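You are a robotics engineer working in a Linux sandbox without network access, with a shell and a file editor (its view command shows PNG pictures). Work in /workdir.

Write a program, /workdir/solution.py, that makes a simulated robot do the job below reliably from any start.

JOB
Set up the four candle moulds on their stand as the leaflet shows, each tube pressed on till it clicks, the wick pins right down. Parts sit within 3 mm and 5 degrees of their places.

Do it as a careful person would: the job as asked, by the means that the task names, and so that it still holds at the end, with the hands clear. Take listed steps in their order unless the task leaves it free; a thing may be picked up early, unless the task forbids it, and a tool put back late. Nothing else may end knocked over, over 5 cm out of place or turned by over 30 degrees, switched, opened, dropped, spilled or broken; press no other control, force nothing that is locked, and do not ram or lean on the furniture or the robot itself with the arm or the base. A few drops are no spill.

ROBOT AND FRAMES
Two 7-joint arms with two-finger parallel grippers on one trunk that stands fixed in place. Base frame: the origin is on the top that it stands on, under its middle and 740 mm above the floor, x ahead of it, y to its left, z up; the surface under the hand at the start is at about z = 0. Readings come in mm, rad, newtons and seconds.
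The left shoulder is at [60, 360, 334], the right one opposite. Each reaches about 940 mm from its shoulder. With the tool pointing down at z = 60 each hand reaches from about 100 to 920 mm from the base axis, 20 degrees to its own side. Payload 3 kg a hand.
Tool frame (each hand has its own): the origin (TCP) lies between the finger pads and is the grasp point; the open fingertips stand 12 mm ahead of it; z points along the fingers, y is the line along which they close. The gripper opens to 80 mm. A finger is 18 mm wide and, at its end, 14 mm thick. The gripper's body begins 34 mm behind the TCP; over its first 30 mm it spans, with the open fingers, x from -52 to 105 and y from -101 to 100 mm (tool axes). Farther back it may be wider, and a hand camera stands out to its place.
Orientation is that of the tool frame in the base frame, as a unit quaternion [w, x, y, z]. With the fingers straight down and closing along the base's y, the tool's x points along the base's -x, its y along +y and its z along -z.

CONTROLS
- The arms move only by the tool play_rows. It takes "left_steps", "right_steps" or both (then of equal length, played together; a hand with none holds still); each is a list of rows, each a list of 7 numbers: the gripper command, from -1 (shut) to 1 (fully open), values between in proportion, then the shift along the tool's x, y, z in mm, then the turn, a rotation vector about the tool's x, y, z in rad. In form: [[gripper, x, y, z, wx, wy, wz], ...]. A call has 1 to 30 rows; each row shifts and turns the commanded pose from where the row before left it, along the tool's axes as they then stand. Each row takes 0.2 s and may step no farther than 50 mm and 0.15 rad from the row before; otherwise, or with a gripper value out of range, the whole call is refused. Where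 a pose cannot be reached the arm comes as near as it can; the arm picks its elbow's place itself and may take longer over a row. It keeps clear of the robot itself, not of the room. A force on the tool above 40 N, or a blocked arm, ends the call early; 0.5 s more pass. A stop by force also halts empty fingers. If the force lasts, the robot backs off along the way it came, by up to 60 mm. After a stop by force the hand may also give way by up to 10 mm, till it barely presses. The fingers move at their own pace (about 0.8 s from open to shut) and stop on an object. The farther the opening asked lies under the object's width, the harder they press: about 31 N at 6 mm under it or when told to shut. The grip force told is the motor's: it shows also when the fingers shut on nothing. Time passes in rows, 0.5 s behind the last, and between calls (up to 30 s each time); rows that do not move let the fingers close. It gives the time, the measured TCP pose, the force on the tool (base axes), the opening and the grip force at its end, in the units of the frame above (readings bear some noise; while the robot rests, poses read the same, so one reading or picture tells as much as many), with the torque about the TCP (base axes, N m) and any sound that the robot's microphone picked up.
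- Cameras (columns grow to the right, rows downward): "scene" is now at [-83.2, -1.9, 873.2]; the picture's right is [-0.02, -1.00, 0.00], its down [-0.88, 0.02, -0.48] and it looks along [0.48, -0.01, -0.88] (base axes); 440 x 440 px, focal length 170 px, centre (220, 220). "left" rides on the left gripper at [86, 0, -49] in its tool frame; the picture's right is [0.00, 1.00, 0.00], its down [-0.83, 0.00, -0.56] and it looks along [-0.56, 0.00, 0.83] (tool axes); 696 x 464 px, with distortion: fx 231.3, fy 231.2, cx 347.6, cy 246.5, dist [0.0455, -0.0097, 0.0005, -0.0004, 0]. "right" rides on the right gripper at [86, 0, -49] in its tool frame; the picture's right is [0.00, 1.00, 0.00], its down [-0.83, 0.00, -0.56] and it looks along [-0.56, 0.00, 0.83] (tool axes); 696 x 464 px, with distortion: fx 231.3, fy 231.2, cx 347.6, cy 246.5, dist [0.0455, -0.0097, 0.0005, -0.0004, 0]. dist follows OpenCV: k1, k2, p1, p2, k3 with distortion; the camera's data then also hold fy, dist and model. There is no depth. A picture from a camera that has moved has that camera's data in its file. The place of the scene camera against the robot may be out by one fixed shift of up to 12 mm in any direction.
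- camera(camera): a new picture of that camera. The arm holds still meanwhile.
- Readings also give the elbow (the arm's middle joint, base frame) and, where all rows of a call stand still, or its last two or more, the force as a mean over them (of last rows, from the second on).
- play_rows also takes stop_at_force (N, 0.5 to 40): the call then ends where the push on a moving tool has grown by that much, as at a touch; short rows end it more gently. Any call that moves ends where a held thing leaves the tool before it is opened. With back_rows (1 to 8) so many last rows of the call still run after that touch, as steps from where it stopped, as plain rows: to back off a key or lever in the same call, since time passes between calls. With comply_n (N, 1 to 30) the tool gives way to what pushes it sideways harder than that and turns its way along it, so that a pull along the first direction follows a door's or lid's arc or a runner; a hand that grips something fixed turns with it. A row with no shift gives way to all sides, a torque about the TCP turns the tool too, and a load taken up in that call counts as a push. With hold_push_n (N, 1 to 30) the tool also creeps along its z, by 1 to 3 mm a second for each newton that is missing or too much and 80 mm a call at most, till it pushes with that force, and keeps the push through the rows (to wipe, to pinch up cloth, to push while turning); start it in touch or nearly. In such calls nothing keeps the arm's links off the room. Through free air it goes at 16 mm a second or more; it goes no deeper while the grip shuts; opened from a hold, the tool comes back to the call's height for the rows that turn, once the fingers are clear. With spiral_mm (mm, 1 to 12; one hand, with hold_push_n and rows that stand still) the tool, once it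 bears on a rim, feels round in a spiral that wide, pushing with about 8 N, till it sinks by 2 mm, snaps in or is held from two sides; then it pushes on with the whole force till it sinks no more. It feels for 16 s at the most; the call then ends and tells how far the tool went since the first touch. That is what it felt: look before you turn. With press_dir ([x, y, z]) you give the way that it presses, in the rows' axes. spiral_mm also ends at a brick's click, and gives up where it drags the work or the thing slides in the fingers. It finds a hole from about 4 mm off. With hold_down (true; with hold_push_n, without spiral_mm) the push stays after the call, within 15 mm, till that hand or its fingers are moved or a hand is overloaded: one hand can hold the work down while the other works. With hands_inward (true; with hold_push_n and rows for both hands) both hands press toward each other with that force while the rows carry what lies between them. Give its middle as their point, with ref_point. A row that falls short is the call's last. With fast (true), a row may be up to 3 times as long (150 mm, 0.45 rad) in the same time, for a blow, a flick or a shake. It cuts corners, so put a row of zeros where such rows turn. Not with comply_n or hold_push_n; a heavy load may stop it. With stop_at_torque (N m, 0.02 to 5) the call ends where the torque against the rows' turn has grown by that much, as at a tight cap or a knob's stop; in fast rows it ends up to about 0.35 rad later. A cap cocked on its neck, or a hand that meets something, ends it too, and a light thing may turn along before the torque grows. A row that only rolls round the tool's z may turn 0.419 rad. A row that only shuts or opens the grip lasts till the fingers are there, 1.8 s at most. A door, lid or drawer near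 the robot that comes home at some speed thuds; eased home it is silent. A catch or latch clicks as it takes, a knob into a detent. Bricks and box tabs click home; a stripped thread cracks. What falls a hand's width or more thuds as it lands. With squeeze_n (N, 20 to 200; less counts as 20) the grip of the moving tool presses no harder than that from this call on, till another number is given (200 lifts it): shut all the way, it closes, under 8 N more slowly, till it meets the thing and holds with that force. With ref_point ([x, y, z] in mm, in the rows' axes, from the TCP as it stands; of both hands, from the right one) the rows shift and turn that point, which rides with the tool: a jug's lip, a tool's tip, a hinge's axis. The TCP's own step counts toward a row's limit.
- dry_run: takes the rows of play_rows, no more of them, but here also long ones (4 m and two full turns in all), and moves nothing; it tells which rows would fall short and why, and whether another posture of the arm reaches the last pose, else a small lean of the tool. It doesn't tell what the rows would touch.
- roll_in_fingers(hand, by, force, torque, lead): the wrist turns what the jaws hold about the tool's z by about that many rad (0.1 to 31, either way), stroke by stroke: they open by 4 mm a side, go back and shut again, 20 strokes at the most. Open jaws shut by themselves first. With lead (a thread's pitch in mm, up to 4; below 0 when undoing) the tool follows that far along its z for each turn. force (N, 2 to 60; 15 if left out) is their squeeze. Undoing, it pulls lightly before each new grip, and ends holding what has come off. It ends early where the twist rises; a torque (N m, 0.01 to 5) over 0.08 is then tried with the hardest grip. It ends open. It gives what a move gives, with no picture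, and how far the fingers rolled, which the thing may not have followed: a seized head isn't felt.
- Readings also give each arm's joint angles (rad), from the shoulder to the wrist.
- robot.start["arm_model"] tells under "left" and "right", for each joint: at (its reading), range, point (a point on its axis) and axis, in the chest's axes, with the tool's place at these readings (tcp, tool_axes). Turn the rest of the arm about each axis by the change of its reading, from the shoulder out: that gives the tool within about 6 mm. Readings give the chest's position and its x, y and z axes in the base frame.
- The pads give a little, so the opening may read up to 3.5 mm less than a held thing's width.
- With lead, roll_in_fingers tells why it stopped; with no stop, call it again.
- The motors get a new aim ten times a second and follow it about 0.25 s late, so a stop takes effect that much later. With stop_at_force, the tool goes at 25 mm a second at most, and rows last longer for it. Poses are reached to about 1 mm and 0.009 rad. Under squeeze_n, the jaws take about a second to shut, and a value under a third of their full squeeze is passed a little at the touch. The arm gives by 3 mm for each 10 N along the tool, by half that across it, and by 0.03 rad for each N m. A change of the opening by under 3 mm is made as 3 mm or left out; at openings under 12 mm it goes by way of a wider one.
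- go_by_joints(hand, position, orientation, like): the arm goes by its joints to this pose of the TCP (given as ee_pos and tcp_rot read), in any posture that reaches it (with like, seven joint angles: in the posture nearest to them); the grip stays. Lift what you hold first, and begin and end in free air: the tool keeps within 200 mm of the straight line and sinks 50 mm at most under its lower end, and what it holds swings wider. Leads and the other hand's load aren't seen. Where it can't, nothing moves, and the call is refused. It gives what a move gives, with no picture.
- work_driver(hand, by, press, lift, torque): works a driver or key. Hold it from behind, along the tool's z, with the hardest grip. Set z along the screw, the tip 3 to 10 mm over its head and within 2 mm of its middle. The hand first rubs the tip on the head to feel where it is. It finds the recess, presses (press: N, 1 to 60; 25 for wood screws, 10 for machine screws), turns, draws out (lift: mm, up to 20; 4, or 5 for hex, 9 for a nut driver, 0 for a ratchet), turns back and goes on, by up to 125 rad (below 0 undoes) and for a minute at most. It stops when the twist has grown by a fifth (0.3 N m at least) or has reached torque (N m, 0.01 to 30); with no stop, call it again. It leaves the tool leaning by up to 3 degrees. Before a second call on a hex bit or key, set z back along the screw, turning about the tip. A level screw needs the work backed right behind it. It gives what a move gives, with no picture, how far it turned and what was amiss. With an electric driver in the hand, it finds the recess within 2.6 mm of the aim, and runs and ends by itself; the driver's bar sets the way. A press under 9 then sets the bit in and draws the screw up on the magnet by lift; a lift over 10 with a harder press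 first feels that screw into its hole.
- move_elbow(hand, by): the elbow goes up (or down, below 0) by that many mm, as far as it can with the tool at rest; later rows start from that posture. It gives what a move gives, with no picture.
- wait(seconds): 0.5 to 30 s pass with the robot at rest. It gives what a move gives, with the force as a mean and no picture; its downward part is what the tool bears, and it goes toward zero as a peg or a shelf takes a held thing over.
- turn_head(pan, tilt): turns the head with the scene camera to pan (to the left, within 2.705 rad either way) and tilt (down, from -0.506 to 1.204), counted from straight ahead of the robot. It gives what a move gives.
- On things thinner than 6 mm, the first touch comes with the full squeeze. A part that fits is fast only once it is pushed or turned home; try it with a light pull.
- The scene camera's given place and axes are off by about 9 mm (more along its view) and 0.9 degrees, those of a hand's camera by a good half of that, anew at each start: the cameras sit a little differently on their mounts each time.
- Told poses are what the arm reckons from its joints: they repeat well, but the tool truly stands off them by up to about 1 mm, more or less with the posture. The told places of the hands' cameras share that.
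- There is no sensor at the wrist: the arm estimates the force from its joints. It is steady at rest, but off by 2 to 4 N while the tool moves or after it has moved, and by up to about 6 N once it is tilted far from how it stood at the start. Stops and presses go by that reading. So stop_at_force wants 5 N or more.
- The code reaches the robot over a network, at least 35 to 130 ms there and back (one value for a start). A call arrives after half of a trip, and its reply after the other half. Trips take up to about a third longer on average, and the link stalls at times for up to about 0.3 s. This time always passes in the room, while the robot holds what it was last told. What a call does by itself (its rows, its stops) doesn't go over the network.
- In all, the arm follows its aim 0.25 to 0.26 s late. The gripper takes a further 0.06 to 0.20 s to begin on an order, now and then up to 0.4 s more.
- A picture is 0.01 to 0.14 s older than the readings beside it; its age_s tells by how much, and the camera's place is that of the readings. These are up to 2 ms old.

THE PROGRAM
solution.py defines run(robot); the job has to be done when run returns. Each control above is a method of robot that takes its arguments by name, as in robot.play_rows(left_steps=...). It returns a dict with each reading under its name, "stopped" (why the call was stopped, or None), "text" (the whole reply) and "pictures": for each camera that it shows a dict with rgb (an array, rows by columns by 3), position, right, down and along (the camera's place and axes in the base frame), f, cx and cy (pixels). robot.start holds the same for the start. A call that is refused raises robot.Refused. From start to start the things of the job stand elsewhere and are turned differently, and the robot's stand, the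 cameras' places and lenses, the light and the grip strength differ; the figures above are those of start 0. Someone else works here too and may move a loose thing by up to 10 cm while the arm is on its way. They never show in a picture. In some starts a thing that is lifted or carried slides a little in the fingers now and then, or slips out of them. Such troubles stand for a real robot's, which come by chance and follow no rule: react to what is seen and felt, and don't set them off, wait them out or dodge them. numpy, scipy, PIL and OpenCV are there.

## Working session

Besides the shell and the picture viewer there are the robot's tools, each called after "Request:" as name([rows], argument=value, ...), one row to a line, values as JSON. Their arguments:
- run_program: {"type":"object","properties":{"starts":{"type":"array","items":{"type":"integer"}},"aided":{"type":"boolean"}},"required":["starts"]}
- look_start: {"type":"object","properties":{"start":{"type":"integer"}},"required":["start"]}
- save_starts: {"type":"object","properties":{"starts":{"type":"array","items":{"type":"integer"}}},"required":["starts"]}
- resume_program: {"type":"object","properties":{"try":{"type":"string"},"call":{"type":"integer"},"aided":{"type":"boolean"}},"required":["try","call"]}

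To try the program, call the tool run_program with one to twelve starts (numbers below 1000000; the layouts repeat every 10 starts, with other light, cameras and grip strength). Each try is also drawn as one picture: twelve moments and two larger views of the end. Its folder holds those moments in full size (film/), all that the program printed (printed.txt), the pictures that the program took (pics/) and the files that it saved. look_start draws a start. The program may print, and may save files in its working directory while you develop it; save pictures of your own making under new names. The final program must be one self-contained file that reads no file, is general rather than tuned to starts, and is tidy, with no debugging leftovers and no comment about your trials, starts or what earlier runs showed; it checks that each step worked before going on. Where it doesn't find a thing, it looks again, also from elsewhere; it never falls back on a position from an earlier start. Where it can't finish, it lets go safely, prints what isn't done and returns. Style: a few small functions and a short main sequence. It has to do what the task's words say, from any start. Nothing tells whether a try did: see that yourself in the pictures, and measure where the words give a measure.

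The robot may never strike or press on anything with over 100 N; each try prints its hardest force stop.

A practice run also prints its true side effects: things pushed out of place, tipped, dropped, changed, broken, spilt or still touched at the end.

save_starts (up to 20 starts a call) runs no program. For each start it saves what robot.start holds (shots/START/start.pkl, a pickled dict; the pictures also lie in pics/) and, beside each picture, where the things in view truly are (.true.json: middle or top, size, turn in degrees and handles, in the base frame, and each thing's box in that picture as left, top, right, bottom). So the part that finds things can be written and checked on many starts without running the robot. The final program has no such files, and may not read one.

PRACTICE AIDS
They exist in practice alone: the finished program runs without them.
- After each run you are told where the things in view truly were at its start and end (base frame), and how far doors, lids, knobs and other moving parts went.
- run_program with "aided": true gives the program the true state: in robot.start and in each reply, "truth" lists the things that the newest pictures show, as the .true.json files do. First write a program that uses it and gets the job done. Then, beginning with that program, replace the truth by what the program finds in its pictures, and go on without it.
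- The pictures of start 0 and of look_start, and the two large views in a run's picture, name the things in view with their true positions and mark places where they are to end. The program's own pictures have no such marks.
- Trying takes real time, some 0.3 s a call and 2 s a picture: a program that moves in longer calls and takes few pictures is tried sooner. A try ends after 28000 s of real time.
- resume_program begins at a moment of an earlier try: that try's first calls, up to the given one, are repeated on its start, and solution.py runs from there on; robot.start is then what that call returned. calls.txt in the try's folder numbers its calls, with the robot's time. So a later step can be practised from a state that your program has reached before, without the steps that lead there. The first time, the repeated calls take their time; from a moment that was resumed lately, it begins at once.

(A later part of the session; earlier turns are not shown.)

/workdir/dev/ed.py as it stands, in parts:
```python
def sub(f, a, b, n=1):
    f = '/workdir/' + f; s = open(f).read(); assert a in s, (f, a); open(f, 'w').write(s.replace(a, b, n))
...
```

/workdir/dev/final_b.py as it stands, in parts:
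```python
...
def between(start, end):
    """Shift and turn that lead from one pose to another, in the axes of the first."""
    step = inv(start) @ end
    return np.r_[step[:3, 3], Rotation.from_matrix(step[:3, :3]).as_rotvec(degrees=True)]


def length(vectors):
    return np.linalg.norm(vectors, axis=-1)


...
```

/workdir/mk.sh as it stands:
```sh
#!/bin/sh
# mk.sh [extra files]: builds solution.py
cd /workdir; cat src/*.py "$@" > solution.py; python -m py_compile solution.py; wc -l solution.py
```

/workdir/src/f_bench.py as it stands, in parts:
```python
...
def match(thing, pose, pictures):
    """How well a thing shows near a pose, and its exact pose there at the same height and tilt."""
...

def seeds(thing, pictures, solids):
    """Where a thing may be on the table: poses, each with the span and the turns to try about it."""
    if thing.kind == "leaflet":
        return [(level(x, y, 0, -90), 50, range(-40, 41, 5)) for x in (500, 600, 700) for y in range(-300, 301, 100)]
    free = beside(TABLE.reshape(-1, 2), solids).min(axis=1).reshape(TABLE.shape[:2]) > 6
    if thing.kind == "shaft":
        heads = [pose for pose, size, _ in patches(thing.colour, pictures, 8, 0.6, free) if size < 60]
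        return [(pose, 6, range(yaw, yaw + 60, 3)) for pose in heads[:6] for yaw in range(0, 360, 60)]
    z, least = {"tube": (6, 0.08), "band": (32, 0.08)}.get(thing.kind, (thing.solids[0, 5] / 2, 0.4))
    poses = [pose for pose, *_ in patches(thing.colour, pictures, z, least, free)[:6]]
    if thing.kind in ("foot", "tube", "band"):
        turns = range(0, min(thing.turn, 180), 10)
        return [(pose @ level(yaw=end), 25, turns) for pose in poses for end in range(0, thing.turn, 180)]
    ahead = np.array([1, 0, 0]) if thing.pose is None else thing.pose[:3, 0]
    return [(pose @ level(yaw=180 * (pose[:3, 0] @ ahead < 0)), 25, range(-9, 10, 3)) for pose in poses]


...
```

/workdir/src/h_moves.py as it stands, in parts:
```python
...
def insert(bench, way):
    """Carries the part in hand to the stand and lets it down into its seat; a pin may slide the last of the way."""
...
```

```bash
cd /workdir; cat src/*.py | sed -n 945,1240p
```

```text
HOVER = 40           # the height over a grasp from which the hand takes its last look
TOUCH, FIRM = 8, 34  # N


def locate(bench, thing, picture, last):
    """Takes a close look at a thing on the table, which has to show in the last one, and follows what has moved."""
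    if thing in bench.follow([picture]):
        thing.put(match(thing, thing.pose, [picture])[1])
    elif last or in_view(thing, [picture], 0.7):
        if thing is not bench.block:
            thing.put(None)
        raise NotDone(f"the {thing.name} was not seen")


def locate_stand(bench, picture):
    """Takes a close look at the stand, as far as it shows past the parts on it."""
    stand = bench.stand
    picture = picture.without(part.points[part.edges[:, 2] < 30] for part in bench.parts if part.carrier is stand)
    pose, agreement = fit(stand.edges, flat(stand.pose), [picture], (2, 2, 1, 0.15, 0.15, 1), (5, 3, 2))
    if agreement > SURE:
        stand.put(pose)
    elif agreement < SURE / 2 and in_view(stand, [picture], 0.15):
        raise NotDone("the stand was not seen")


def shut(grasp):
    arm, part = grasp.arm, grasp.part
    if not 0.65 * grasp.width - 2 < arm.grip(0) < grasp.width + 4:
        raise NotDone(f"the {part.name} was not gripped")
    part.put(arm.pose @ inv(grasp.tool), arm)


def take(bench, way):
    """Picks a part up, unless things have moved since the way was planned; tells whether it did."""
    arm, part, tool = way.grasp.arm, way.grasp.part, way.grasp.tool
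    planned, like = bench.solids(), inv(part.pose) @ way.start
    arm.grip(way.grasp.opening)
    bench.travel(arm, way.start @ tool, least=look_height(part))
    for last in (False, True):
        if part.carrier is not bench.stand:
            locate(bench, part.carrier or part, arm.snap(), last)
        if max(length(between(way.start, part.pose @ like)), *length((bench.solids() - planned)[:, :2])) > 6:
            return False
        arm.go(raised(part.pose @ like @ tool, HOVER))
    part.place = part.place @ like
    part.source = copy.copy(part)
    part.put(None)
    arm.go(part.source.pose @ tool, stop_at_force=10)
    shut(way.grasp)
    arm.go(raised(arm.pose, 45 if part.kind == "pin" else 20), step=10)
    return True


def hand_over(bench, first):
    """Passes a fallen part, which has turned straight in the first grasp, to the other hand; gives that one's grasp."""
    giver, taker, fallen = first.arm, bench.other(first.arm), first.part
    second = Grasp(taker, fallen.part, fallen.cross)
    roll = -fallen.cross / 2 if fallen.kind == "foot" else 0
    meeting = level(440, 0, 430, -90 * taker.side) @ downward(90) @ level(yaw=roll)
    offer = meeting @ inv(fallen.lie @ second.tool) @ level(yaw=-first.yaw) @ first.tool
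    bench.park(giver)
    giver.sweep(offer)
    taker.grip(second.opening)
    taker.sweep(meeting @ level(z=-HOVER))
    taker.go(meeting, stop_at_force=10)
    shut(second)
    fallen.put(None)
    giver.grip(first.opening)
    giver.go(offer @ level(z=-HOVER))
    bench.park(giver)
    bench.park(taker)
    return second


def weigh_up(part, picture):
    """Sees how a part sits in the fingers, in which it may have slid down and tipped."""
    tool, slides = inv(part.place), range(0, 21 if part.kind == "tube" else 9, 4)
    poses = [raised(part.pose, -slide) for slide in slides]
    if part.kind == "pin":
        tip, rest = part.edges[part.edges[:, 2] == 0], part.edges[part.edges[:, 2] > 0]
        pose, _ = best(fit(rest, pose, [picture], (3, 1, 3, 1, 0, 0), (5, 3, 2), pivot=tool) for pose in poses)
        pose, _ = fit(tip, pose, [picture], (0, 0, 0, 0, 10, 0), (14, 5, 2), pivot=tool)
    else:
        fits = [refine(part, pose, [picture], (1, 0.5, 1, 0.5, 1, 1), 8, pivot=tool) for pose in poses]
        pose, _ = best((pose, agreement - min(0.02 * length(between(part.pose, pose)[:3]), 0.2))
                       for pose, agreement in fits)
    part.put(pose, part.carrier)


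def seat_of(bench, part, picture):
    """The part's seat as a close picture shows it; a pin's is found by the holes of the bar."""
    if part.kind == "pin":
        picture = picture.without(pin.points[pin.edges[:, 2] > 120] for pin in bench.pins if pin.carrier is bench.stand)
        bar, _ = fit(bench.bar.edges, flat(bench.bar.pose, SEATS["bar"]), [picture], (1, 2, 0, 0, 0, 0.5), (4, 3, 2))
        seat = bar @ inv(bench.bar.seat) @ part.seat
    else:
        locate_stand(bench, picture)
        seat = bench.stand.pose @ part.seat
    return flat(seat, seat[2, 3])


def aim(bench, part, like):
    """The tool's pose at which the part in its fingers is in its seat."""
    picture = part.carrier.snap()
    weigh_up(part, picture)
    return seat_of(bench, part, picture.without([part.points])) @ like @ inv(part.place)


def lower(arm, goal):
    """Goes down till it touches; tells how far above the goal that is."""
    arm.move(raised(goal, -7), step=5, stop_at_force=TOUCH)
    return arm.pose[2, 3] - goal[2, 3]


def feel(arm):
    """Feels round for the opening, pushing lightly downward."""
    arm.stay(hold_push_n=TOUCH, spiral_mm=4, press_dir=(-arm.pose[2, :3]).tolist())


def press(arm):
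    """Presses down harder and harder till it clicks; tells whether it did."""
    for _ in range(16):
        if arm.clicked or arm.read("force")[2] > FIRM:
            break
        arm.play(arm.rows([arm.pose, raised(arm.pose, -1.5)]))
    arm.play(arm.rows([arm.pose, raised(arm.pose, 0.3 * max(arm.read("force")[2] - 3, 0))]))
    return arm.clicked


def insert(bench, way):
    """Carries the part in hand to the stand and lets it down into its seat; a pin may slide the last of the way."""
    arm, part = way.grasp.arm, way.grasp.part
    depth, like = DEPTHS[part.kind], inv(bench.stand.pose @ part.seat) @ way.goal
    nearly, goal = 21 if part.kind == "pin" else min(depth - 2, 6), way.goal @ inv(part.place)
    # A bar would hide the stand, and a pin's tip shows best against the plain wood between two holes.
    aside = {"bar": (0, 90, 0), "pin": (-36 * np.sign(part.seat[0, 3]), 0, 0)}.get(part.kind, (0, 0, 0))
    lookout = level(*bench.stand.pose[:3, :3] @ aside)
    bench.travel(arm, lookout @ goal, least=goal[2, 3] + depth + 22)
    for _ in range(4):
        goal = aim(bench, part, like)
        arm.go(lookout @ raised(goal, depth + 12))
        goal = aim(bench, part, like)
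        arm.go(raised(goal, depth + 12))
        arm.clicked = False
        if lower(arm, goal) > nearly:
            if part.kind != "pin":
                feel(arm)
            lower(arm, at_height(arm.pose, goal[2, 3]))
        if (arm.clicked or arm.pose[2, 3] - goal[2, 3] < nearly) and (part.kind != "tube" or press(arm)):
            return
        arm.go(at_height(arm.pose, goal[2, 3] + depth + 22), step=20)
        arm.go(lookout @ arm.pose)
    raise NotDone(f"the {part.name} did not go in")


def set_down(bench, part, pose):
    """Lowers the part in hand to a pose on the table or, feeling its way from higher up, in a hole."""
    arm = part.carrier
    bench.travel(arm, pose @ inv(part.place), least=TIPS[part.kind] + 60)
    if not isinstance(part, Fallen):
        weigh_up(part, arm.snap())
    goal = pose @ inv(part.place)
    arm.go(raised(goal, 15) if pose[2, 3] < 1 else at_height(goal, arm.pose[2, 3]))
    if lower(arm, goal) > 6:
        raise NotDone(f"the {part.name} could not be set down")


def release(grasp, pose, carrier=None):
    """Opens the fingers, which leaves the part at that pose, and goes up."""
    grasp.arm.grip(grasp.opening)
    grasp.part.put(pose, carrier)
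    grasp.arm.go(raised(grasp.arm.pose, HOVER + 10))


def seated(bench, part, picture):
    """Whether a part shows in its seat; if it is stuck on the way there, that is noted as its pose."""
    seat = seat_of(bench, part, picture)
    edges = part.edges[part.edges[:, 2] > (120 if part.kind == "pin" else 5)]
    slack = (2, 1, 3, 0, 0, 0) if part.kind == "pin" else (1, 1, 2, 2, 2, 2)
    pose, agreement = best(fit(edges, raised(seat, height), [picture], slack, (6, 3, 2)) for height in range(0, 21, 4))
    if agreement < SURE:
        part.put(None)
        raise NotDone(f"the {part.name} does not show in its seat")
    part.put(flat(pose, max(pose[2, 3], seat[2, 3])), bench.stand)
    if agreement < CERTAIN or length(moved(pose, edges[:, :3]) - moved(seat, edges[:, :3])).max() > 4:
        return False
    part.put(bench.stand.pose @ part.seat, bench.stand)
    return True


def deliver(bench, way):
    """Takes the part in hand to the end of its way and leaves it there."""
    part = way.grasp.part
    if way.aside:
        set_down(bench, part, way.goal)
        release(way.grasp, flat(part.pose))
    else:
        insert(bench, way)
        release(way.grasp, bench.stand.pose @ part.seat, bench.stand)
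        part.done = part.kind == "tube" or seated(bench, part, way.grasp.arm.snap())


def let_go(bench, arm):
    """Puts what a hand still holds back where it was, or else down where it is, then opens and lifts the hand."""
    part = bench.load(arm)
    try:
        if part and arm.holding():
            set_down(bench, part, part.source.pose)
    except NotDone:
        if arm.holding():
            lower(arm, raised(arm.pose, -part.points[:, 2].min()))
    if part:
        part.put(None)
    arm.grip(arm.read("width") + PLAY)
    arm.move(at_height(arm.pose, max(arm.pose[2, 3], 300)))


# ---------------------------------------------------------------- the job

def choose(bench, parts, coming):
    """A way for the first of the parts that has one."""
    for part in parts:
        way = plan(bench, part, coming) if part.pose is not None else plan_pick_up(bench, part.fallen)
        if way:
            return way
    return None


def carry_out(bench, way):
    if take(bench, way):
        if isinstance(way.grasp.part, Fallen) and not way.aside:
            grasp = hand_over(bench, way.grasp)
            way = plan(bench, grasp.part, held=grasp)
            if not way:
                raise NotDone(f"there is no way on for the {grasp.part.name}")
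        deliver(bench, way)


def work(bench, parts, coming=()):
    """Moves the parts to their seats, in any order; if others are coming first, only out of their way."""
    for _ in range(3 * len(parts) + 3):
        left = [part for part in parts if not part.done]
        if not left:
            return
        for arm in bench.arms:
            bench.straighten(arm)
        way = choose(bench, left, coming)
        if coming and not (way and way.aside):
            return
        if not way:
            raise NotDone(f"there is no way to move the {left[0].name}")
        try:
            carry_out(bench, way)
        except NotDone:
            bench.failures[way.grasp.key] += 1
            raise
    raise NotDone(f"the {left[0].name} does not get to its seat")


def withdraw(bench):
    for arm in bench.arms:
        let_go(bench, arm)
    for arm in bench.arms:
        try:
            bench.park(arm)
        except NotDone:
            arm.swing(arm.upright, arm.read("joint angles"))
    for arm in bench.arms:
        bench.straighten(arm)
        bench.park(arm)


def set_up(bench):
    withdraw(bench)
    bench.survey()
    work(bench, bench.feet)
    work(bench, [bench.bar], coming=bench.tubes)
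    work(bench, bench.tubes)
    work(bench, [bench.bar])
    work(bench, bench.pins)


def run(robot):
    bench = Bench(robot)
    for _ in range(8):
        try:
            set_up(bench)
            break
        except (NotDone, robot.Refused) as trouble:
            print(f"Trouble: {trouble}.")
    with suppress(NotDone, robot.Refused):
        withdraw(bench)
    left = [part.name for part in bench.parts if not part.done]
    print(f"Not set up: {', '.join(left)}." if left else "All four moulds are set up.")
```

```bash
cd /workdir; grep -nE "DROP|TRUTH|GO FAILED|RAISED|carry_out|stopped" runs/055_start8/log.txt | cut -c1-220 | head -30; ls runs/055_start7 runs/055_start7/film; ls runs/055_start7/pics | tail -30
```

```text
16:  82.7 #66   carry_out  <round foot right cost 27 lean 10 shift 0 askew -0 [363.9 295.3  20.4]@22.1 -> [298.3 158.2  31.4]@42.8>
26: 128.4 #88      ~ [297.5, 159.0, 33.0] [0.4, 0.4, -0.5] 48.7 stopped in row 5 (right hand): touch
31: 130.6 #93   carry_out  <square foot right cost 22 lean -0 shift 0 askew -0 [283.6 327.   19. ]@120.1 -> [294.7  86.7  29.6]@88.0>
41: 154.4 #113     ~ [294.2, 86.6, 32.6] [-0.1, -0.3, 0.7] 43.5 stopped in row 5 (right hand): touch
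44: 172.8 #115     ~ [294.3, 85.4, 29.9] [3.1, 1.6, -0.8] 43.5 stopped in row 2 (right hand): touch
49: 184.1 #125  carry_out  <hexagonal foot left cost 29 lean -0 shift 0 askew -0 [372.2 414.9  19. ]@-24.2 -> [292.5  14.3  29.8]@-92.1>
55: 199.9 #138   ~ [370.6, 418.4, 39.0] [-0.5, 0.7, -0.5] 20.0 stopped in row 3 (left hand): the held thing left the tool
56: 199.9 #138   GO FAILED left [370.4 418.6  39.2]@-24.4 [-0.3 -0.1  0.2  0.1 -0.   0.1] [-0.047, 0.194, -0.037, 2.927, 0.374, 0.023, -0.883] [-0.5, 0.7, -0.5] []
57: 199.9 #138  RAISED in carry_out NotDone('a part slipped out of the left hand')
63: 281.4 #202  carry_out  <hexagonal foot left cost 29 lean -0 shift 0 askew -0 [371.1 414.6  19. ]@-24.4 -> [292.5  14.3  29.8]@-92.1>
73: 308.5 #223     ~ [292.6, 15.7, 32.7] [-0.4, 0.4, -0.1] 45.5 stopped in row 5 (left hand): touch
75: 309.6 #224    ~ [292.5, 16.1, 29.4] [-0.2, -0.4, 0.9] 45.5 stopped in row 1 (left hand): the force on the tool passed its limit at 40 N 
76: 310.7 #225     ~ [292.7, 15.9, 29.3] [-0.1, -0.2, 1.6] 45.5 stopped in row 2 (left hand): touch
82: 328.2 #267  carry_out  <oval foot left cost 116 lean -45 shift 0 askew 90 [204.4 366.4  21.8]@-12.4 -> [284.2 435.8  21.8]@-45.0 ASIDE>
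89: 349.4 #284     ~ [284.3, 436.3, 21.6] [0.6, 2.0, 1.1] 54.8 stopped in row 5 (left hand): touch
92: 351.6 #318  carry_out  <oval foot left cost 58 lean 20 shift 0 askew -0 [280.3 440.   21.4]@-135.0 -> [289.9 -56.9  32.3]@-91.9>
102: 391.3 #341     ~ [290.8, -55.8, 32.4] [0.7, -1.5, 1.0] 38.9 stopped in row 5 (left hand): touch
108: 406.8 #378  carry_out  <round tube left cost 26 lean -20 shift 0 askew -0 [ 235.7 -306.9   73.4]@-14.9 -> [296.7 159.4 100. ]@-61.9>
118: 455.2 #399     ~ [297.9, 158.9, 101.8] [-0.5, 1.0, 2.9] 47.3 stopped in row 6 (left hand): touch
123: 461.5 #408  carry_out  <square tube left cost 21 lean -10 shift 0 askew -0 [ 346.9 -300.2   72.4]@-158.8 -> [294.7  87.4  99.2]@-91.9>
129: 482.5 #423    DROP square tube [-23.   -3.2  19.8]
132: 492.6 #430    TRUTH [('square tube', [204.0, 140.0, 21.0], 99.0, 90)]
133: 492.6 #430   RAISED in deliver NotDone('test drop')
140: 576.1 #525  carry_out  <wick bar left cost 73 lean -10 shift 80 askew -0 [188.  -38.8  16.4]@-77.5 -> [336.6 416.6  16.4]@45.0 ASIDE>
147: 633.5 #548     ~ [337.3, 417.8, 16.8] [-1.1, 1.6, 0.5] 25.8 stopped in row 5 (left hand): touch
151: 640.5 #584  carry_out  <fallen square tube's band right cost 74 lean -10 shift 40 askew 180 [197.4 139.1  23.4]@9.6 -> [160.   80.   23.4]@-0.0 ASIDE>
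157: 673.9 #601     ~ [159.9, 80.0, 24.1] [-1.3, 0.5, -1.3] 41.5 stopped in row 5 (right hand): touch
160: 676.0 #605  carry_out  <fallen square tube's band right cost 11 lean -0 shift 4 askew -0 [196.  80.  22.]@-180.0 -> [ 410. -490.  540.]@-0.0>
172: 754.6 #684     ~ [440.3, 201.0, 70.4] [-0.8, 0.0, 0.2] 41.8 stopped in row 5 (left hand): touch
175: 761.8 #691  carry_out  <square tube right cost 15 lean -0 shift 0 askew -0 [440.3 200.5  71. ]@45.3 -> [294.7  87.4  97.8]@88.1>
runs/055_start7:
calls.txt
elbow.txt
film
film.png
fits.pkl
log.txt
p000_left_look_round.pkl
p001_left_look_round.pkl
p002_left_look_round.pkl
p003_left_look_round.pkl
p004_left_look_round.pkl
p005_right_look_round.pkl
p006_right_look_round.pkl
p007_right_look_round.pkl
p008_right_look_round.pkl
p009_right_look_round.pkl
p010_right_take.pkl
p011_right_take.pkl
p012_right_aim.pkl
p013_left_look_round.pkl
p014_left_look_round.pkl
p015_left_look_round.pkl
p016_left_look_round.pkl
p017_left_look_round.pkl
p018_right_look_round.pkl
p019_right_look_round.pkl
p020_right_look_round.pkl
p021_right_look_round.pkl
p022_right_look_round.pkl
p023_left_look_round.pkl
p024_left_look_round.pkl
p025_left_look_round.pkl
p026_left_look_round.pkl
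p027_left_look_round.pkl
p028_right_look_round.pkl
p029_right_look_round.pkl
p030_right_look_round.pkl
p031_right_look_round.pkl
p032_right_look_round.pkl
pics
printed.txt
solution.py
state_160.py
state_237.py
state_71.py

runs/055_start7/film:
00_0s.png
01_18s.png
02_41s.png
03_57s.png
04_79s.png
05_106s.png
06_132s.png
07_157s.png
08_196s.png
09_232s.png
10_289s.png
11_338s.png
164_right.json
164_right.png
167_right.json
167_right.png
174_right.json
174_right.png
177_right.json
177_right.png
182_right.json
182_right.png
218_left.json
218_left.png
222_left.json
222_left.png
228_left.json
228_left.png
231_left.json
231_left.png
236_left.json
236_left.png
248_right.json
248_right.png
252_right.json
252_right.png
258_right.json
258_right.png
262_right.json
262_right.png
266_right.json
266_right.png
```

```bash
cd /workdir; cat /tmp/x.py; cat dev/drop2.py; sed -n 70,80p runs/055_start8/log.txt | cut -c1-250; grep -n "def find" -A14 src/f_bench.py | sed -n 16,50p; cat dev/ed.py
```

```text
NAMES = ['round foot','square foot','hexagonal foot','oval foot','round tube','square tube','hexagonal tube']

_aim = aim
DROP = {}
def aim(bench, part, like):
    arm = part.carrier
    if not DROP:
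        rng = np.random.default_rng(int(np.sum(arm.robot.start['pictures']['scene']['rgb'], dtype=np.int64)))
        DROP.update(name=rng.choice(NAMES), shift=(*rng.uniform(-45, 45, 1), *rng.uniform(-20, 20, 1), rng.uniform(15, 60)), done=False)
        globals()['STOP'] = DROP['name']
    if part.name == DROP['name'] and not DROP['done']:
        DROP['done'] = True; dx, dy, up = DROP['shift']; log('DROP', part.name, np.array(DROP['shift']))
        arm.go(raised(arm.pose, up)); arm.go(level(dx, dy) @ arm.pose)
        arm.grip(arm.read('width') + 8); arm.robot.wait(seconds=3); arm.go(raised(arm.pose, 60)); arm.snap(); arm.grip(0)
        log('TRUTH', [(t['name'], t['centre'], t['yaw'], t['tilt']) for t in T['truth'] or [] if t['tilt'] > 3 and t['name'] != 'leaflet' or t['name'] == part.name])
        raise NotDone('test drop')
    return _aim(bench, part, like)
_set_up = set_up
def set_up(bench):
    T['rounds'] = T.get('rounds', 0) + 1
    if T['rounds'] > 3: raise SystemExit
    _set_up(bench)
 304.4 #219    fit34 locate_stand stand [-0.7 -0.2 -0.4 -0.  -0.   0.1] agree 0.85 [293.6  51.   -0.4]@-92.0 ([294.0, 51.0, 70.0], -92.0, 0, 0.0)
 305.9 #221    fit35 weigh [-0.1  0.2  0.1 -0.1 -0.1 -0. ] [293.2  15.8  27.4]@-91.9 ([293.0, 15.0], 27.0, -152.0, 0)
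 305.9 #221    fit35 locate_stand stand [-0.3  0.1 -0.  -0.  -0.1  0.1] agree 0.81 [293.7  51.2  -0. ]@-91.9 ([294.0, 51.0, 70.0], -92.0, 0, 0.0)
 308.5 #223     ~ [292.6, 15.7, 32.7] [-0.4, 0.4, -0.1] 45.5 stopped in row 5 (left hand): touch
 308.5 #223    lower => 3.62
 309.6 #224    ~ [292.5, 16.1, 29.4] [-0.2, -0.4, 0.9] 45.5 stopped in row 1 (left hand): the force on the tool passed its limit at 40 N 
 310.7 #225     ~ [292.7, 15.9, 29.3] [-0.1, -0.2, 1.6] 45.5 stopped in row 2 (left hand): touch
 310.7 #225    lower => 0.22
 311.8 #226    grip left 60.20 => 60.30
 312.8 #228     fit36 locate_stand stand [ 0.2 -0.2 -0.1 -0.  -0.  -0. ] agree 0.90 [293.5  51.   -0.1]@-91.9 ([294.0, 51.0, 70.0], -92.0, 0, 0.0)
 312.8 #228    seated => True
--
176:    def find(self, thing, pictures, propped=False):
177-        """Finds a thing on the table; one that was in hand may also lie fallen, be back in a hole, or be propped."""
178-        looks = [thing, thing.fallen] if thing.source and thing.fallen else [thing]
179-        found = [(*search(look, pictures, self.solids(), propped), None, look) for look in looks if look.kind != "pin"]
180-        if thing.source:
181-            homes = (self.stand.pose @ thing.seat, self.stand), (thing.source.pose, thing.source.carrier)
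182-            found += [(match(thing, pose, pictures)[0], pose, carrier, thing) for pose, carrier in homes if carrier]
183-        score, pose, carrier, look = max(found, key=lambda result: result[0])
184-        if score > SURE - 0.1 * (look.kind == "shaft"):
185-            look.put(pose, carrier)
186-        elif thing.source and not propped:
187-            self.find(thing, pictures, propped=True)
188-
189-    def follow(self, pictures):
190-        """Follows the things on the table that have moved, by one picture only a short way; gives those seen."""
def sub(f, a, b, n=1):
    f = '/workdir/' + f; s = open(f).read(); assert a in s, (f, a); open(f, 'w').write(s.replace(a, b, n))
def between_(f, a, b, new):
    f = '/workdir/' + f; s = open(f).read(); i = s.index(a); j = s.index(b, i + 1) if b else len(s); open(f, 'w').write(s[:i] + new + s[j:])
```

```bash
cd /workdir; cp -r src src_old7; python - <<'E'
import sys; sys.path.insert(0,'dev')
from ed import sub
sub('src/f_bench.py', '''            found += [(match(thing, pose, pictures)[0], pose, carrier, thing) for pose, carrier in homes if carrier]
''', '''            found += [(match_at(thing, pose, pictures), pose, carrier, thing) for pose, carrier in homes if carrier]
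''')
sub('src/f_bench.py', '''def seeds(thing''', '''def match_at(thing, pose, pictures):
    """How well a thing shows at a pose, and not beside it."""
    score, exact = match(thing, pose, pictures)
    return score if length(between(pose, exact)[:3]) < 6 else 0


def seeds(thing''')
E
./mk.sh dev/trace.py dev/drop2.py /tmp/x.py; grep -n "match" dev/trace.py | head
```

```text
1403 solution.py
64:        if who not in ('match', 'register', 'calibrate', '<genexpr>', 'refine', 'weigh_up') or (who == 'match' and sys._getframe(2).f_code.co_name == 'locate'):
```

Request:
run_program(starts=[7], aided=true)

```text
start 7: the program ran to its end; ended at 284 s after 225 calls; force stops 0; side effects: none; picture: runs/056_start7/film.png
truly, at the start (base frame, mm): candle mould stand middle [331.0, 21.0, 70.0], turned -94.0 degrees; round foot middle [373.0, 267.0, 13.0], turned -81.0 degrees; square foot middle [299.0, 264.0, 13.0], turned -57.0 degrees; hexagonal foot middle [370.0, 354.0, 13.0], turned -75.0 degrees; oval foot middle [252.0, 395.0, 13.0], turned -96.0 degrees; wick bar middle [213.0, 127.0, 7.0], turned -88.0 degrees; wick pin middle [455.0, 319.0, 77.0], turned -91.0 degrees; wick pin middle [455.0, 279.0, 77.0], turned -91.0 degrees; wick pin middle [454.0, 239.0, 77.0], turned -91.0 degrees; wick pin middle [453.0, 199.0, 77.0], turned -91.0 degrees; round tube middle [226.0, -329.0, 40.0], turned -97.0 degrees; square tube middle [349.0, -300.0, 40.0], turned -96.0 degrees; hexagonal tube middle [202.0, -243.0, 40.0], turned -116.0 degrees; oval tube middle [329.0, -208.0, 40.0], turned -96.0 degrees; leaflet middle [563.0, -93.0, 133.0], turned -106.0 degrees; pin block middle [453.0, 258.0, 25.0], turned -91.0 degrees
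truly, at the end (base frame, mm): candle mould stand middle [331.0, 21.0, 70.0], turned -94.0 degrees; round foot middle [338.0, 129.0, 24.0], turned -12.0 degrees; square foot middle [299.0, 264.0, 13.0], turned -57.0 degrees; hexagonal foot middle [370.0, 354.0, 13.0], turned -75.0 degrees; oval foot middle [252.0, 395.0, 13.0], turned -96.0 degrees; wick bar middle [213.0, 127.0, 7.0], turned -88.0 degrees; wick pin middle [455.0, 319.0, 77.0], turned -91.0 degrees; wick pin middle [455.0, 279.0, 77.0], turned -91.0 degrees; wick pin middle [454.0, 239.0, 77.0], turned -91.0 degrees; wick pin middle [453.0, 199.0, 77.0], turned -91.0 degrees; round tube middle [226.0, -329.0, 40.0], turned -97.0 degrees; square tube middle [349.0, -300.0, 40.0], turned -96.0 degrees; hexagonal tube middle [202.0, -243.0, 40.0], turned -116.0 degrees; oval tube middle [329.0, -208.0, 40.0], turned -96.0 degrees
Trouble: test drop.
```

```bash
cd /workdir; grep -E "DROP|TRUTH|FOUND round foot|GO FAILED|RAISED|carry_out|~" runs/056_start7/log.txt | cut -c1-220 | head -20; ./mk.sh; awk 'length>120' solution.py | wc -l; grep -nEi "debug|trial|start [0-9]|truth|todo|log\(|open\(|pickle|import os|import sys" solution.py; python -m pyflakes solution.py 2>/dev/null | head; cp solution.py dev/final_c.py
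```

```text
  87.2 #69    FOUND round foot [371.6 268.    0. ]@95.4 None [('0.80', 'round', 'None')]
  87.2 #71   carry_out  <round foot right cost 44 lean -30 shift 0 askew -0 [371.6 268.   21.9]@140.4 -> [337.7 129.6  32.9]@-138.4>
 125.7 #88     DROP round foot [  8.4 -13.7  44.7]
 128.3 #91      ~ [346.6, 116.3, 220.7] [-0.2, 1.1, -1.2] 57.0 heard: thud
 134.6 #95     TRUTH [('round foot', [347.0, 116.0, 29.0], 0.0, 0)]
 134.6 #95    RAISED in deliver NotDone('test drop')
 221.4 #161   FOUND round foot [346.3 116.8  16.1]@173.4 None [('0.87', 'round', 'None'), ('0.84', 'overt', 'None'), ('0.00', 'round', 'stand')]
 221.4 #163  carry_out  <round foot right cost 27 lean 10 shift 0 askew -0 [346.5 116.8  36.4]@53.4 -> [337.7 129.6  31.4]@41.6>
 252.1 #184     ~ [338.7, 129.8, 33.5] [0.6, 0.3, 0.9] 48.6 stopped in row 5 (right hand): touch
 258.3 #185    ~ [337.8, 129.9, 31.4] [-0.8, -0.1, 0.5] 48.6 the right tool went since the first touch: [-0.9, 0.1, -1.9] stopped in row 1 (right hand): it sank and bears again, or is held from two sides
 259.4 #186     ~ [337.9, 129.9, 31.3] [-0.1, 0.5, 0.6] 48.6 stopped in row 2 (right hand): touch
1245 solution.py
0
262:        red, green, blue = np.log(rgb + 10).transpose(2, 0, 1)
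```

Request:
run_program(starts=[190,191,192,193,194,195,196,197,198,199])

```text
start 190: the program ran to its end; ended at 927 s after 847 calls; force stops 0; side effects: none; picture: runs/057_start190/film.png
truly, at the start (base frame, mm): candle mould stand middle [322.0, 34.0, 70.0], turned -88.0 degrees; round foot middle [466.0, 178.0, 13.0], turned -63.0 degrees; square foot middle [297.0, 291.0, 13.0], turned -84.0 degrees; hexagonal foot middle [345.0, 366.0, 13.0], turned -77.0 degrees; oval foot middle [412.0, 369.0, 13.0], turned -86.0 degrees; wick bar middle [203.0, 129.0, 7.0], turned -95.0 degrees; wick pin middle [564.0, 365.0, 77.0], turned -122.0 degrees; wick pin middle [543.0, 331.0, 77.0], turned -122.0 degrees; wick pin middle [522.0, 296.0, 77.0], turned -122.0 degrees; wick pin middle [501.0, 262.0, 77.0], turned -122.0 degrees; round tube middle [192.0, -282.0, 40.0], turned -105.0 degrees; square tube middle [365.0, -338.0, 40.0], turned -111.0 degrees; hexagonal tube middle [227.0, -177.0, 40.0], turned -87.0 degrees; oval tube middle [246.0, -287.0, 40.0], turned -84.0 degrees; leaflet middle [552.0, -106.0, 133.0], turned -89.0 degrees; pin block middle [531.0, 313.0, 25.0], turned -122.0 degrees
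truly, at the end (base frame, mm): candle mould stand middle [322.0, 34.0, 70.0], turned -88.0 degrees; round foot middle [318.0, 141.0, 24.0], turned -178.0 degrees; square foot middle [320.0, 70.0, 24.0], turned 92.0 degrees; hexagonal foot middle [323.0, -2.0, 24.0], turned 152.0 degrees; oval foot middle [326.0, -74.0, 24.0], turned -87.0 degrees; wick bar middle [321.0, 34.0, 129.0], turned -88.0 degrees; wick pin middle [326.0, -73.0, 84.0], turned 117.0 degrees; wick pin middle [323.0, -1.0, 84.0], turned -88.0 degrees; wick pin middle [320.0, 71.0, 84.0], turned -88.0 degrees; round tube middle [318.0, 141.0, 67.0], turned -166.0 degrees; square tube middle [320.0, 70.0, 67.0], turned 2.0 degrees; hexagonal tube middle [323.0, -2.0, 67.0], turned -148.0 degrees; oval tube middle [326.0, -74.0, 67.0], turned -88.0 degrees
Trouble: a part slipped out of the left hand.
Trouble: a part slipped out of the left hand.
All four moulds are set up.

start 191: the program ran to its end; ended at 558 s after 519 calls; force stops 0; side effects: none; picture: runs/057_start191/film.png
truly, at the start (base frame, mm): candle mould stand middle [301.0, 39.0, 70.0], turned -98.0 degrees; round foot middle [363.0, 272.0, 13.0], turned -105.0 degrees; square foot middle [257.0, 264.0, 13.0], turned -95.0 degrees; hexagonal foot middle [352.0, 385.0, 13.0], turned -109.0 degrees; wick pin middle [471.0, 410.0, 77.0], turned -87.0 degrees; wick pin middle [473.0, 370.0, 77.0], turned -88.0 degrees; wick pin middle [475.0, 330.0, 77.0], turned -87.0 degrees; wick pin middle [477.0, 290.0, 77.0], turned -87.0 degrees; round tube middle [146.0, -242.0, 40.0], turned -71.0 degrees; square tube middle [452.0, -275.0, 40.0], turned -98.0 degrees; hexagonal tube middle [276.0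, -227.0, 40.0], turned -103.0 degrees; oval tube middle [365.0, -220.0, 40.0], turned -113.0 degrees; leaflet middle [588.0, 21.0, 133.0], turned -76.0 degrees; pin block middle [473.0, 349.0, 25.0], turned -87.0 degrees
truly, at the end (base frame, mm): candle mould stand middle [301.0, 39.0, 70.0], turned -98.0 degrees; round foot middle [316.0, 146.0, 24.0], turned -177.0 degrees; square foot middle [306.0, 75.0, 24.0], turned -98.0 degrees; hexagonal foot middle [297.0, 4.0, 24.0], turned 143.0 degrees; oval foot middle [286.0, -67.0, 24.0], turned -98.0 degrees; wick bar middle [301.0, 40.0, 129.0], turned -98.0 degrees; wick pin middle [286.0, -66.0, 84.0], turned -113.0 degrees; wick pin middle [297.0, 5.0, 84.0], turned -98.0 degrees; wick pin middle [306.0, 76.0, 84.0], turned -98.0 degrees; round tube middle [316.0, 146.0, 67.0], turned 169.0 degrees; square tube middle [306.0, 75.0, 67.0], turned -8.0 degrees; hexagonal tube middle [297.0, 4.0, 67.0], turned -157.0 degrees; oval tube middle [286.0, -67.0, 67.0], turned -98.0 degrees
All four moulds are set up.

start 192: the program ran to its end; ended at 633 s after 548 calls; force stops 0; side effects: none; picture: runs/057_start192/film.png
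truly, at the start (base frame, mm): candle mould stand middle [307.0, 25.0, 70.0], turned -87.0 degrees; round foot middle [351.0, 264.0, 13.0], turned -104.0 degrees; hexagonal foot middle [347.0, 364.0, 13.0], turned -76.0 degrees; wick bar middle [154.0, 40.0, 7.0], turned -94.0 degrees; wick pin middle [477.0, 359.0, 77.0], turned -103.0 degrees; wick pin middle [468.0, 320.0, 77.0], turned -103.0 degrees; wick pin middle [459.0, 281.0, 77.0], turned -103.0 degrees; wick pin middle [450.0, 242.0, 77.0], turned -103.0 degrees; round tube middle [207.0, -250.0, 40.0], turned -121.0 degrees; square tube middle [368.0, -354.0, 40.0], turned -84.0 degrees; hexagonal tube middle [296.0, -221.0, 40.0], turned -96.0 degrees; oval tube middle [372.0, -269.0, 40.0], turned -61.0 degrees; leaflet middle [584.0, -72.0, 133.0], turned -76.0 degrees; pin block middle [463.0, 300.0, 25.0], turned -103.0 degrees
truly, at the end (base frame, mm): candle mould stand middle [307.0, 25.0, 70.0], turned -87.0 degrees; round foot middle [301.0, 132.0, 24.0], turned -76.0 degrees; square foot middle [305.0, 61.0, 24.0], turned -87.0 degrees; hexagonal foot middle [309.0, -11.0, 24.0], turned -147.0 degrees; oval foot middle [314.0, -83.0, 24.0], turned -87.0 degrees; wick bar middle [307.0, 25.0, 129.0], turned -87.0 degrees; wick pin middle [313.0, -82.0, 84.0], turned -86.0 degrees; wick pin middle [309.0, -10.0, 84.0], turned -87.0 degrees; wick pin middle [305.0, 62.0, 84.0], turned -87.0 degrees; round tube middle [301.0, 132.0, 67.0], turned 135.0 degrees; square tube middle [305.0, 61.0, 67.0], turned 2.0 degrees; hexagonal tube middle [309.0, -11.0, 67.0], turned -26.0 degrees; oval tube middle [314.0, -83.0, 67.0], turned 93.0 degrees
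All four moulds are set up.

start 193: the program ran to its end; ended at 713 s after 612 calls; force stops 0; side effects: none; picture: runs/057_start193/film.png
truly, at the start (base frame, mm): candle mould stand middle [295.0, 4.0, 70.0], turned -84.0 degrees; round foot middle [367.0, 261.0, 13.0], turned -105.0 degrees; hexagonal foot middle [368.0, 382.0, 13.0], turned -125.0 degrees; wick bar middle [168.0, -20.0, 7.0], turned -80.0 degrees; wick pin middle [461.0, 369.0, 77.0], turned -55.0 degrees; wick pin middle [483.0, 336.0, 77.0], turned -55.0 degrees; wick pin middle [506.0, 303.0, 77.0], turned -55.0 degrees; wick pin middle [529.0, 270.0, 77.0], turned -55.0 degrees; square tube middle [348.0, -346.0, 40.0], turned -98.0 degrees; oval tube middle [378.0, -249.0, 40.0], turned -95.0 degrees; leaflet middle [578.0, -11.0, 133.0], turned -108.0 degrees; pin block middle [495.0, 318.0, 25.0], turned -55.0 degrees
truly, at the end (base frame, mm): candle mould stand middle [295.0, 4.0, 70.0], turned -84.0 degrees; round foot middle [285.0, 112.0, 24.0], turned -130.0 degrees; square foot middle [292.0, 40.0, 24.0], turned 96.0 degrees; hexagonal foot middle [299.0, -32.0, 24.0], turned 156.0 degrees; oval foot middle [306.0, -103.0, 24.0], turned -84.0 degrees; wick bar middle [296.0, 5.0, 129.0], turned -84.0 degrees; wick pin middle [292.0, 41.0, 84.0], turned -85.0 degrees; wick pin middle [300.0, -32.0, 84.0], turned -84.0 degrees; wick pin middle [306.0, -103.0, 84.0], turned -99.0 degrees; round tube middle [285.0, 112.0, 67.0], turned -158.0 degrees; square tube middle [292.0, 40.0, 67.0], turned 6.0 degrees; hexagonal tube middle [299.0, -32.0, 67.0], turned -144.0 degrees; oval tube middle [306.0, -103.0, 67.0], turned -85.0 degrees
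All four moulds are set up.

start 194: the program ran to its end; ended at 756 s after 754 calls; force stops 0; side effects: none; picture: runs/057_start194/film.png
truly, at the start (base frame, mm): candle mould stand middle [292.0, 49.0, 70.0], turned -92.0 degrees; round foot middle [376.0, 285.0, 13.0], turned -74.0 degrees; square foot middle [152.0, 247.0, 13.0], turned -124.0 degrees; hexagonal foot middle [423.0, 365.0, 13.0], turned -100.0 degrees; oval foot middle [190.0, 341.0, 13.0], turned -83.0 degrees; wick bar middle [186.0, 11.0, 7.0], turned -86.0 degrees; wick pin middle [530.0, 406.0, 77.0], turned -100.0 degrees; wick pin middle [523.0, 367.0, 77.0], turned -100.0 degrees; wick pin middle [516.0, 327.0, 77.0], turned -100.0 degrees; wick pin middle [509.0, 288.0, 77.0], turned -100.0 degrees; round tube middle [170.0, -292.0, 40.0], turned -113.0 degrees; square tube middle [438.0, -239.0, 40.0], turned -126.0 degrees; hexagonal tube middle [259.0, -184.0, 40.0], turned -79.0 degrees; oval tube middle [443.0, -153.0, 40.0], turned -126.0 degrees; hexagonal candle middle [660.0, -380.0, 41.0], turned -90.0 degrees; square candle middle [660.0, -460.0, 41.0], turned -70.0 degrees
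truly, at the end (base frame, mm): candle mould stand middle [292.0, 49.0, 70.0], turned -92.0 degrees; round foot middle [295.0, 157.0, 24.0], turned -68.0 degrees; square foot middle [293.0, 85.0, 24.0], turned 178.0 degrees; hexagonal foot middle [291.0, 13.0, 24.0], turned -152.0 degrees; oval foot middle [288.0, -58.0, 24.0], turned -92.0 degrees; wick bar middle [291.0, 50.0, 129.0], turned -92.0 degrees; wick pin middle [287.0, -58.0, 84.0], turned -91.0 degrees; wick pin middle [290.0, 14.0, 84.0], turned -73.0 degrees; round tube middle [295.0, 157.0, 67.0], turned 152.0 degrees; square tube middle [293.0, 85.0, 67.0], turned -92.0 degrees; hexagonal tube middle [291.0, 13.0, 67.0], turned -92.0 degrees; oval tube middle [288.0, -58.0, 67.0], turned -92.0 degrees
All four moulds are set up.

start 195: the program ran to its end; ended at 738 s after 668 calls; force stops 0; side effects: none; picture: runs/057_start195/film.png
truly, at the start (base frame, mm): candle mould stand middle [265.0, 39.0, 70.0], turned -94.0 degrees; round foot middle [311.0, 288.0, 13.0], turned -92.0 degrees; square foot middle [222.0, 287.0, 13.0], turned -72.0 degrees; hexagonal foot middle [314.0, 397.0, 13.0], turned -74.0 degrees; wick bar middle [141.0, 56.0, 7.0], turned -97.0 degrees; wick pin middle [451.0, 377.0, 77.0], turned -104.0 degrees; wick pin middle [442.0, 339.0, 77.0], turned -104.0 degrees; wick pin middle [432.0, 300.0, 77.0], turned -104.0 degrees; wick pin middle [423.0, 261.0, 77.0], turned -104.0 degrees; round tube middle [296.0, -308.0, 40.0], turned -107.0 degrees; square tube middle [409.0, -276.0, 40.0], turned -85.0 degrees; hexagonal tube middle [185.0, -210.0, 40.0], turned -123.0 degrees; oval tube middle [335.0, -206.0, 40.0], turned -84.0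 degrees; leaflet middle [575.0, -87.0, 133.0], turned -90.0 degrees; pin block middle [436.0, 318.0, 25.0], turned -104.0 degrees
truly, at the end (base frame, mm): candle mould stand middle [265.0, 39.0, 70.0], turned -94.0 degrees; round foot middle [273.0, 148.0, 24.0], turned -83.0 degrees; square foot middle [269.0, 76.0, 24.0], turned -4.0 degrees; hexagonal foot middle [263.0, 4.0, 24.0], turned -154.0 degrees; oval foot middle [257.0, -68.0, 24.0], turned -94.0 degrees; wick bar middle [266.0, 40.0, 129.0], turned -94.0 degrees; wick pin middle [257.0, -68.0, 84.0], turned -94.0 degrees; wick pin middle [263.0, 4.0, 84.0], turned -95.0 degrees; round tube middle [273.0, 148.0, 67.0], turned 168.0 degrees; square tube middle [269.0, 76.0, 67.0], turned -4.0 degrees; hexagonal tube middle [263.0, 4.0, 67.0], turned -34.0 degrees; oval tube middle [257.0, -68.0, 67.0], turned -94.0 degrees
All four moulds are set up.

start 196: the program ran to its end; ended at 630 s after 659 calls; force stops 0; side effects: none; picture: runs/057_start196/film.png
truly, at the start (base frame, mm): candle mould stand middle [257.0, 0.0, 70.0], turned -99.0 degrees; round foot middle [301.0, 253.0, 13.0], turned -77.0 degrees; square foot middle [223.0, 276.0, 13.0], turned -112.0 degrees; hexagonal foot middle [318.0, 345.0, 13.0], turned -85.0 degrees; oval foot middle [145.0, 243.0, 13.0], turned -59.0 degrees; wick bar middle [133.0, -51.0, 7.0], turned -94.0 degrees; wick pin middle [405.0, 385.0, 77.0], turned -65.0 degrees; wick pin middle [422.0, 349.0, 77.0], turned -65.0 degrees; wick pin middle [439.0, 313.0, 77.0], turned -65.0 degrees; wick pin middle [456.0, 277.0, 77.0], turned -65.0 degrees; round tube middle [186.0, -297.0, 40.0], turned -102.0 degrees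; square tube middle [419.0, -338.0, 40.0], turned -119.0 degrees; hexagonal tube middle [233.0, -252.0, 40.0], turned -81.0 degrees; oval tube middle [406.0, -217.0, 40.0], turned -109.0 degrees; pin block middle [430.0, 330.0, 25.0], turned -65.0 degrees; leaflet middle [575.0, -122.0, 133.0], turned -90.0 degrees
truly, at the end (base frame, mm): candle mould stand middle [257.0, 0.0, 70.0], turned -99.0 degrees; round foot middle [273.0, 106.0, 24.0], turned -55.0 degrees; square foot middle [262.0, 36.0, 24.0], turned 172.0 degrees; hexagonal foot middle [251.0, -36.0, 24.0], turned -98.0 degrees; oval foot middle [241.0, -106.0, 24.0], turned 81.0 degrees; wick bar middle [256.0, 0.0, 129.0], turned -99.0 degrees; wick pin middle [273.0, 107.0, 83.0], turned -114.0 degrees; wick pin middle [262.0, 36.0, 83.0], turned -99.0 degrees; wick pin middle [251.0, -35.0, 83.0], turned -99.0 degrees; wick pin middle [241.0, -106.0, 83.0], turned -129.0 degrees; round tube middle [273.0, 106.0, 67.0], turned 179.0 degrees; square tube middle [262.0, 36.0, 67.0], turned -99.0 degrees; hexagonal tube middle [251.0, -36.0, 67.0], turned -158.0 degrees; oval tube middle [241.0, -106.0, 67.0], turned -98.0 degrees
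All four moulds are set up.

start 197: the program ran to its end; ended at 723 s after 696 calls; force stops 0; side effects: none; picture: runs/057_start197/film.png
truly, at the start (base frame, mm): candle mould stand middle [331.0, 21.0, 70.0], turned -94.0 degrees; round foot middle [373.0, 267.0, 13.0], turned -81.0 degrees; square foot middle [299.0, 264.0, 13.0], turned -57.0 degrees; hexagonal foot middle [370.0, 354.0, 13.0], turned -75.0 degrees; oval foot middle [252.0, 395.0, 13.0], turned -96.0 degrees; wick bar middle [213.0, 127.0, 7.0], turned -88.0 degrees; wick pin middle [455.0, 319.0, 77.0], turned -91.0 degrees; wick pin middle [455.0, 279.0, 77.0], turned -91.0 degrees; wick pin middle [454.0, 239.0, 77.0], turned -91.0 degrees; wick pin middle [453.0, 199.0, 77.0], turned -91.0 degrees; round tube middle [226.0, -329.0, 40.0], turned -97.0 degrees; square tube middle [349.0, -300.0, 40.0], turned -96.0 degrees; hexagonal tube middle [202.0, -243.0, 40.0], turned -116.0 degrees; oval tube middle [329.0, -208.0, 40.0], turned -96.0 degrees; leaflet middle [563.0, -93.0, 133.0], turned -106.0 degrees; pin block middle [453.0, 258.0, 25.0], turned -91.0 degrees
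truly, at the end (base frame, mm): candle mould stand middle [331.0, 21.0, 70.0], turned -94.0 degrees; round foot middle [338.0, 129.0, 24.0], turned 3.0 degrees; square foot middle [334.0, 57.0, 24.0], turned -94.0 degrees; hexagonal foot middle [329.0, -15.0, 24.0], turned -154.0 degrees; oval foot middle [324.0, -86.0, 24.0], turned -93.0 degrees; wick bar middle [332.0, 22.0, 129.0], turned -94.0 degrees; wick pin middle [325.0, -86.0, 84.0], turned -79.0 degrees; wick pin middle [330.0, -15.0, 84.0], turned -94.0 degrees; wick pin middle [334.0, 58.0, 84.0], turned -94.0 degrees; round tube middle [338.0, 129.0, 67.0], turned -128.0 degrees; square tube middle [334.0, 57.0, 67.0], turned -4.0 degrees; hexagonal tube middle [329.0, -15.0, 67.0], turned -94.0 degrees; oval tube middle [324.0, -86.0, 67.0], turned -94.0 degrees
All four moulds are set up.

start 198: the program ran to its end; ended at 630 s after 566 calls; force stops 0; side effects: none; picture: runs/057_start198/film.png
truly, at the start (base frame, mm): candle mould stand middle [294.0, 51.0, 70.0], turned -92.0 degrees; round foot middle [363.0, 297.0, 13.0], turned -97.0 degrees; square foot middle [283.0, 329.0, 13.0], turned -59.0 degrees; hexagonal foot middle [371.0, 418.0, 13.0], turned -85.0 degrees; wick bar middle [170.0, 40.0, 7.0], turned -77.0 degrees; wick pin middle [447.0, 410.0, 77.0], turned -55.0 degrees; wick pin middle [470.0, 378.0, 77.0], turned -55.0 degrees; wick pin middle [493.0, 345.0, 77.0], turned -55.0 degrees; wick pin middle [516.0, 312.0, 77.0], turned -55.0 degrees; hexagonal tube middle [196.0, -189.0, 40.0], turned -74.0 degrees; oval tube middle [305.0, -175.0, 40.0], turned -87.0 degrees; leaflet middle [573.0, -22.0, 133.0], turned -108.0 degrees;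 pin block middle [481.0, 360.0, 25.0], turned -55.0 degrees
truly, at the end (base frame, mm): candle mould stand middle [294.0, 51.0, 70.0], turned -92.0 degrees; round foot middle [297.0, 159.0, 24.0], turned -73.0 degrees; square foot middle [295.0, 87.0, 24.0], turned -92.0 degrees; hexagonal foot middle [293.0, 15.0, 24.0], turned -152.0 degrees; oval foot middle [291.0, -57.0, 24.0], turned -92.0 degrees; wick bar middle [294.0, 51.0, 129.0], turned -92.0 degrees; wick pin middle [293.0, 16.0, 83.0], turned -92.0 degrees; wick pin middle [290.0, -56.0, 83.0], turned -107.0 degrees; round tube middle [297.0, 159.0, 67.0], turned -166.0 degrees; square tube middle [295.0, 87.0, 67.0], turned -2.0 degrees; hexagonal tube middle [293.0, 15.0, 67.0], turned 28.0 degrees; oval tube middle [291.0, -57.0, 67.0], turned 88.0 degrees
All four moulds are set up.

start 199: the program ran to its end; ended at 623 s after 538 calls; force stops 0; side effects: none; picture: runs/057_start199/film.png
truly, at the start (base frame, mm): candle mould stand middle [324.0, 18.0, 70.0], turned -80.0 degrees; round foot middle [467.0, 173.0, 13.0], turned -76.0 degrees; square foot middle [175.0, 228.0, 13.0], turned -66.0 degrees; hexagonal foot middle [382.0, 301.0, 13.0], turned -91.0 degrees; oval foot middle [287.0, 252.0, 13.0], turned -104.0 degrees; wick bar middle [158.0, -22.0, 7.0], turned -99.0 degrees; wick pin middle [518.0, 364.0, 77.0], turned -95.0 degrees; wick pin middle [515.0, 324.0, 77.0], turned -95.0 degrees; wick pin middle [511.0, 284.0, 77.0], turned -95.0 degrees; wick pin middle [507.0, 244.0, 77.0], turned -95.0 degrees; round tube middle [238.0, -352.0, 40.0], turned -106.0 degrees; square tube middle [350.0, -314.0, 40.0], turned -54.0 degrees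; hexagonal tube middle [249.0, -223.0, 40.0], turned -64.0 degrees; oval tube middle [416.0, -216.0, 40.0], turned -79.0 degrees; leaflet middle [576.0, -138.0, 133.0], turned -95.0 degrees; pin block middle [512.0, 303.0, 25.0], turned -95.0 degrees
truly, at the end (base frame, mm): candle mould stand middle [324.0, 18.0, 70.0], turned -80.0 degrees; round foot middle [305.0, 125.0, 24.0], turned -101.0 degrees; square foot middle [318.0, 53.0, 24.0], turned -80.0 degrees; hexagonal foot middle [330.0, -18.0, 24.0], turned -140.0 degrees; oval foot middle [342.0, -88.0, 24.0], turned -80.0 degrees; wick bar middle [323.0, 18.0, 129.0], turned -80.0 degrees; wick pin middle [342.0, -88.0, 84.0], turned -80.0 degrees; wick pin middle [330.0, -17.0, 84.0], turned -63.0 degrees; wick pin middle [317.0, 54.0, 84.0], turned -81.0 degrees; round tube middle [305.0, 125.0, 67.0], turned 177.0 degrees; square tube middle [318.0, 53.0, 67.0], turned 99.0 degrees; hexagonal tube middle [330.0, -18.0, 67.0], turned -20.0 degrees; oval tube middle [342.0, -88.0, 67.0], turned -80.0 degrees
All four moulds are set up.
```

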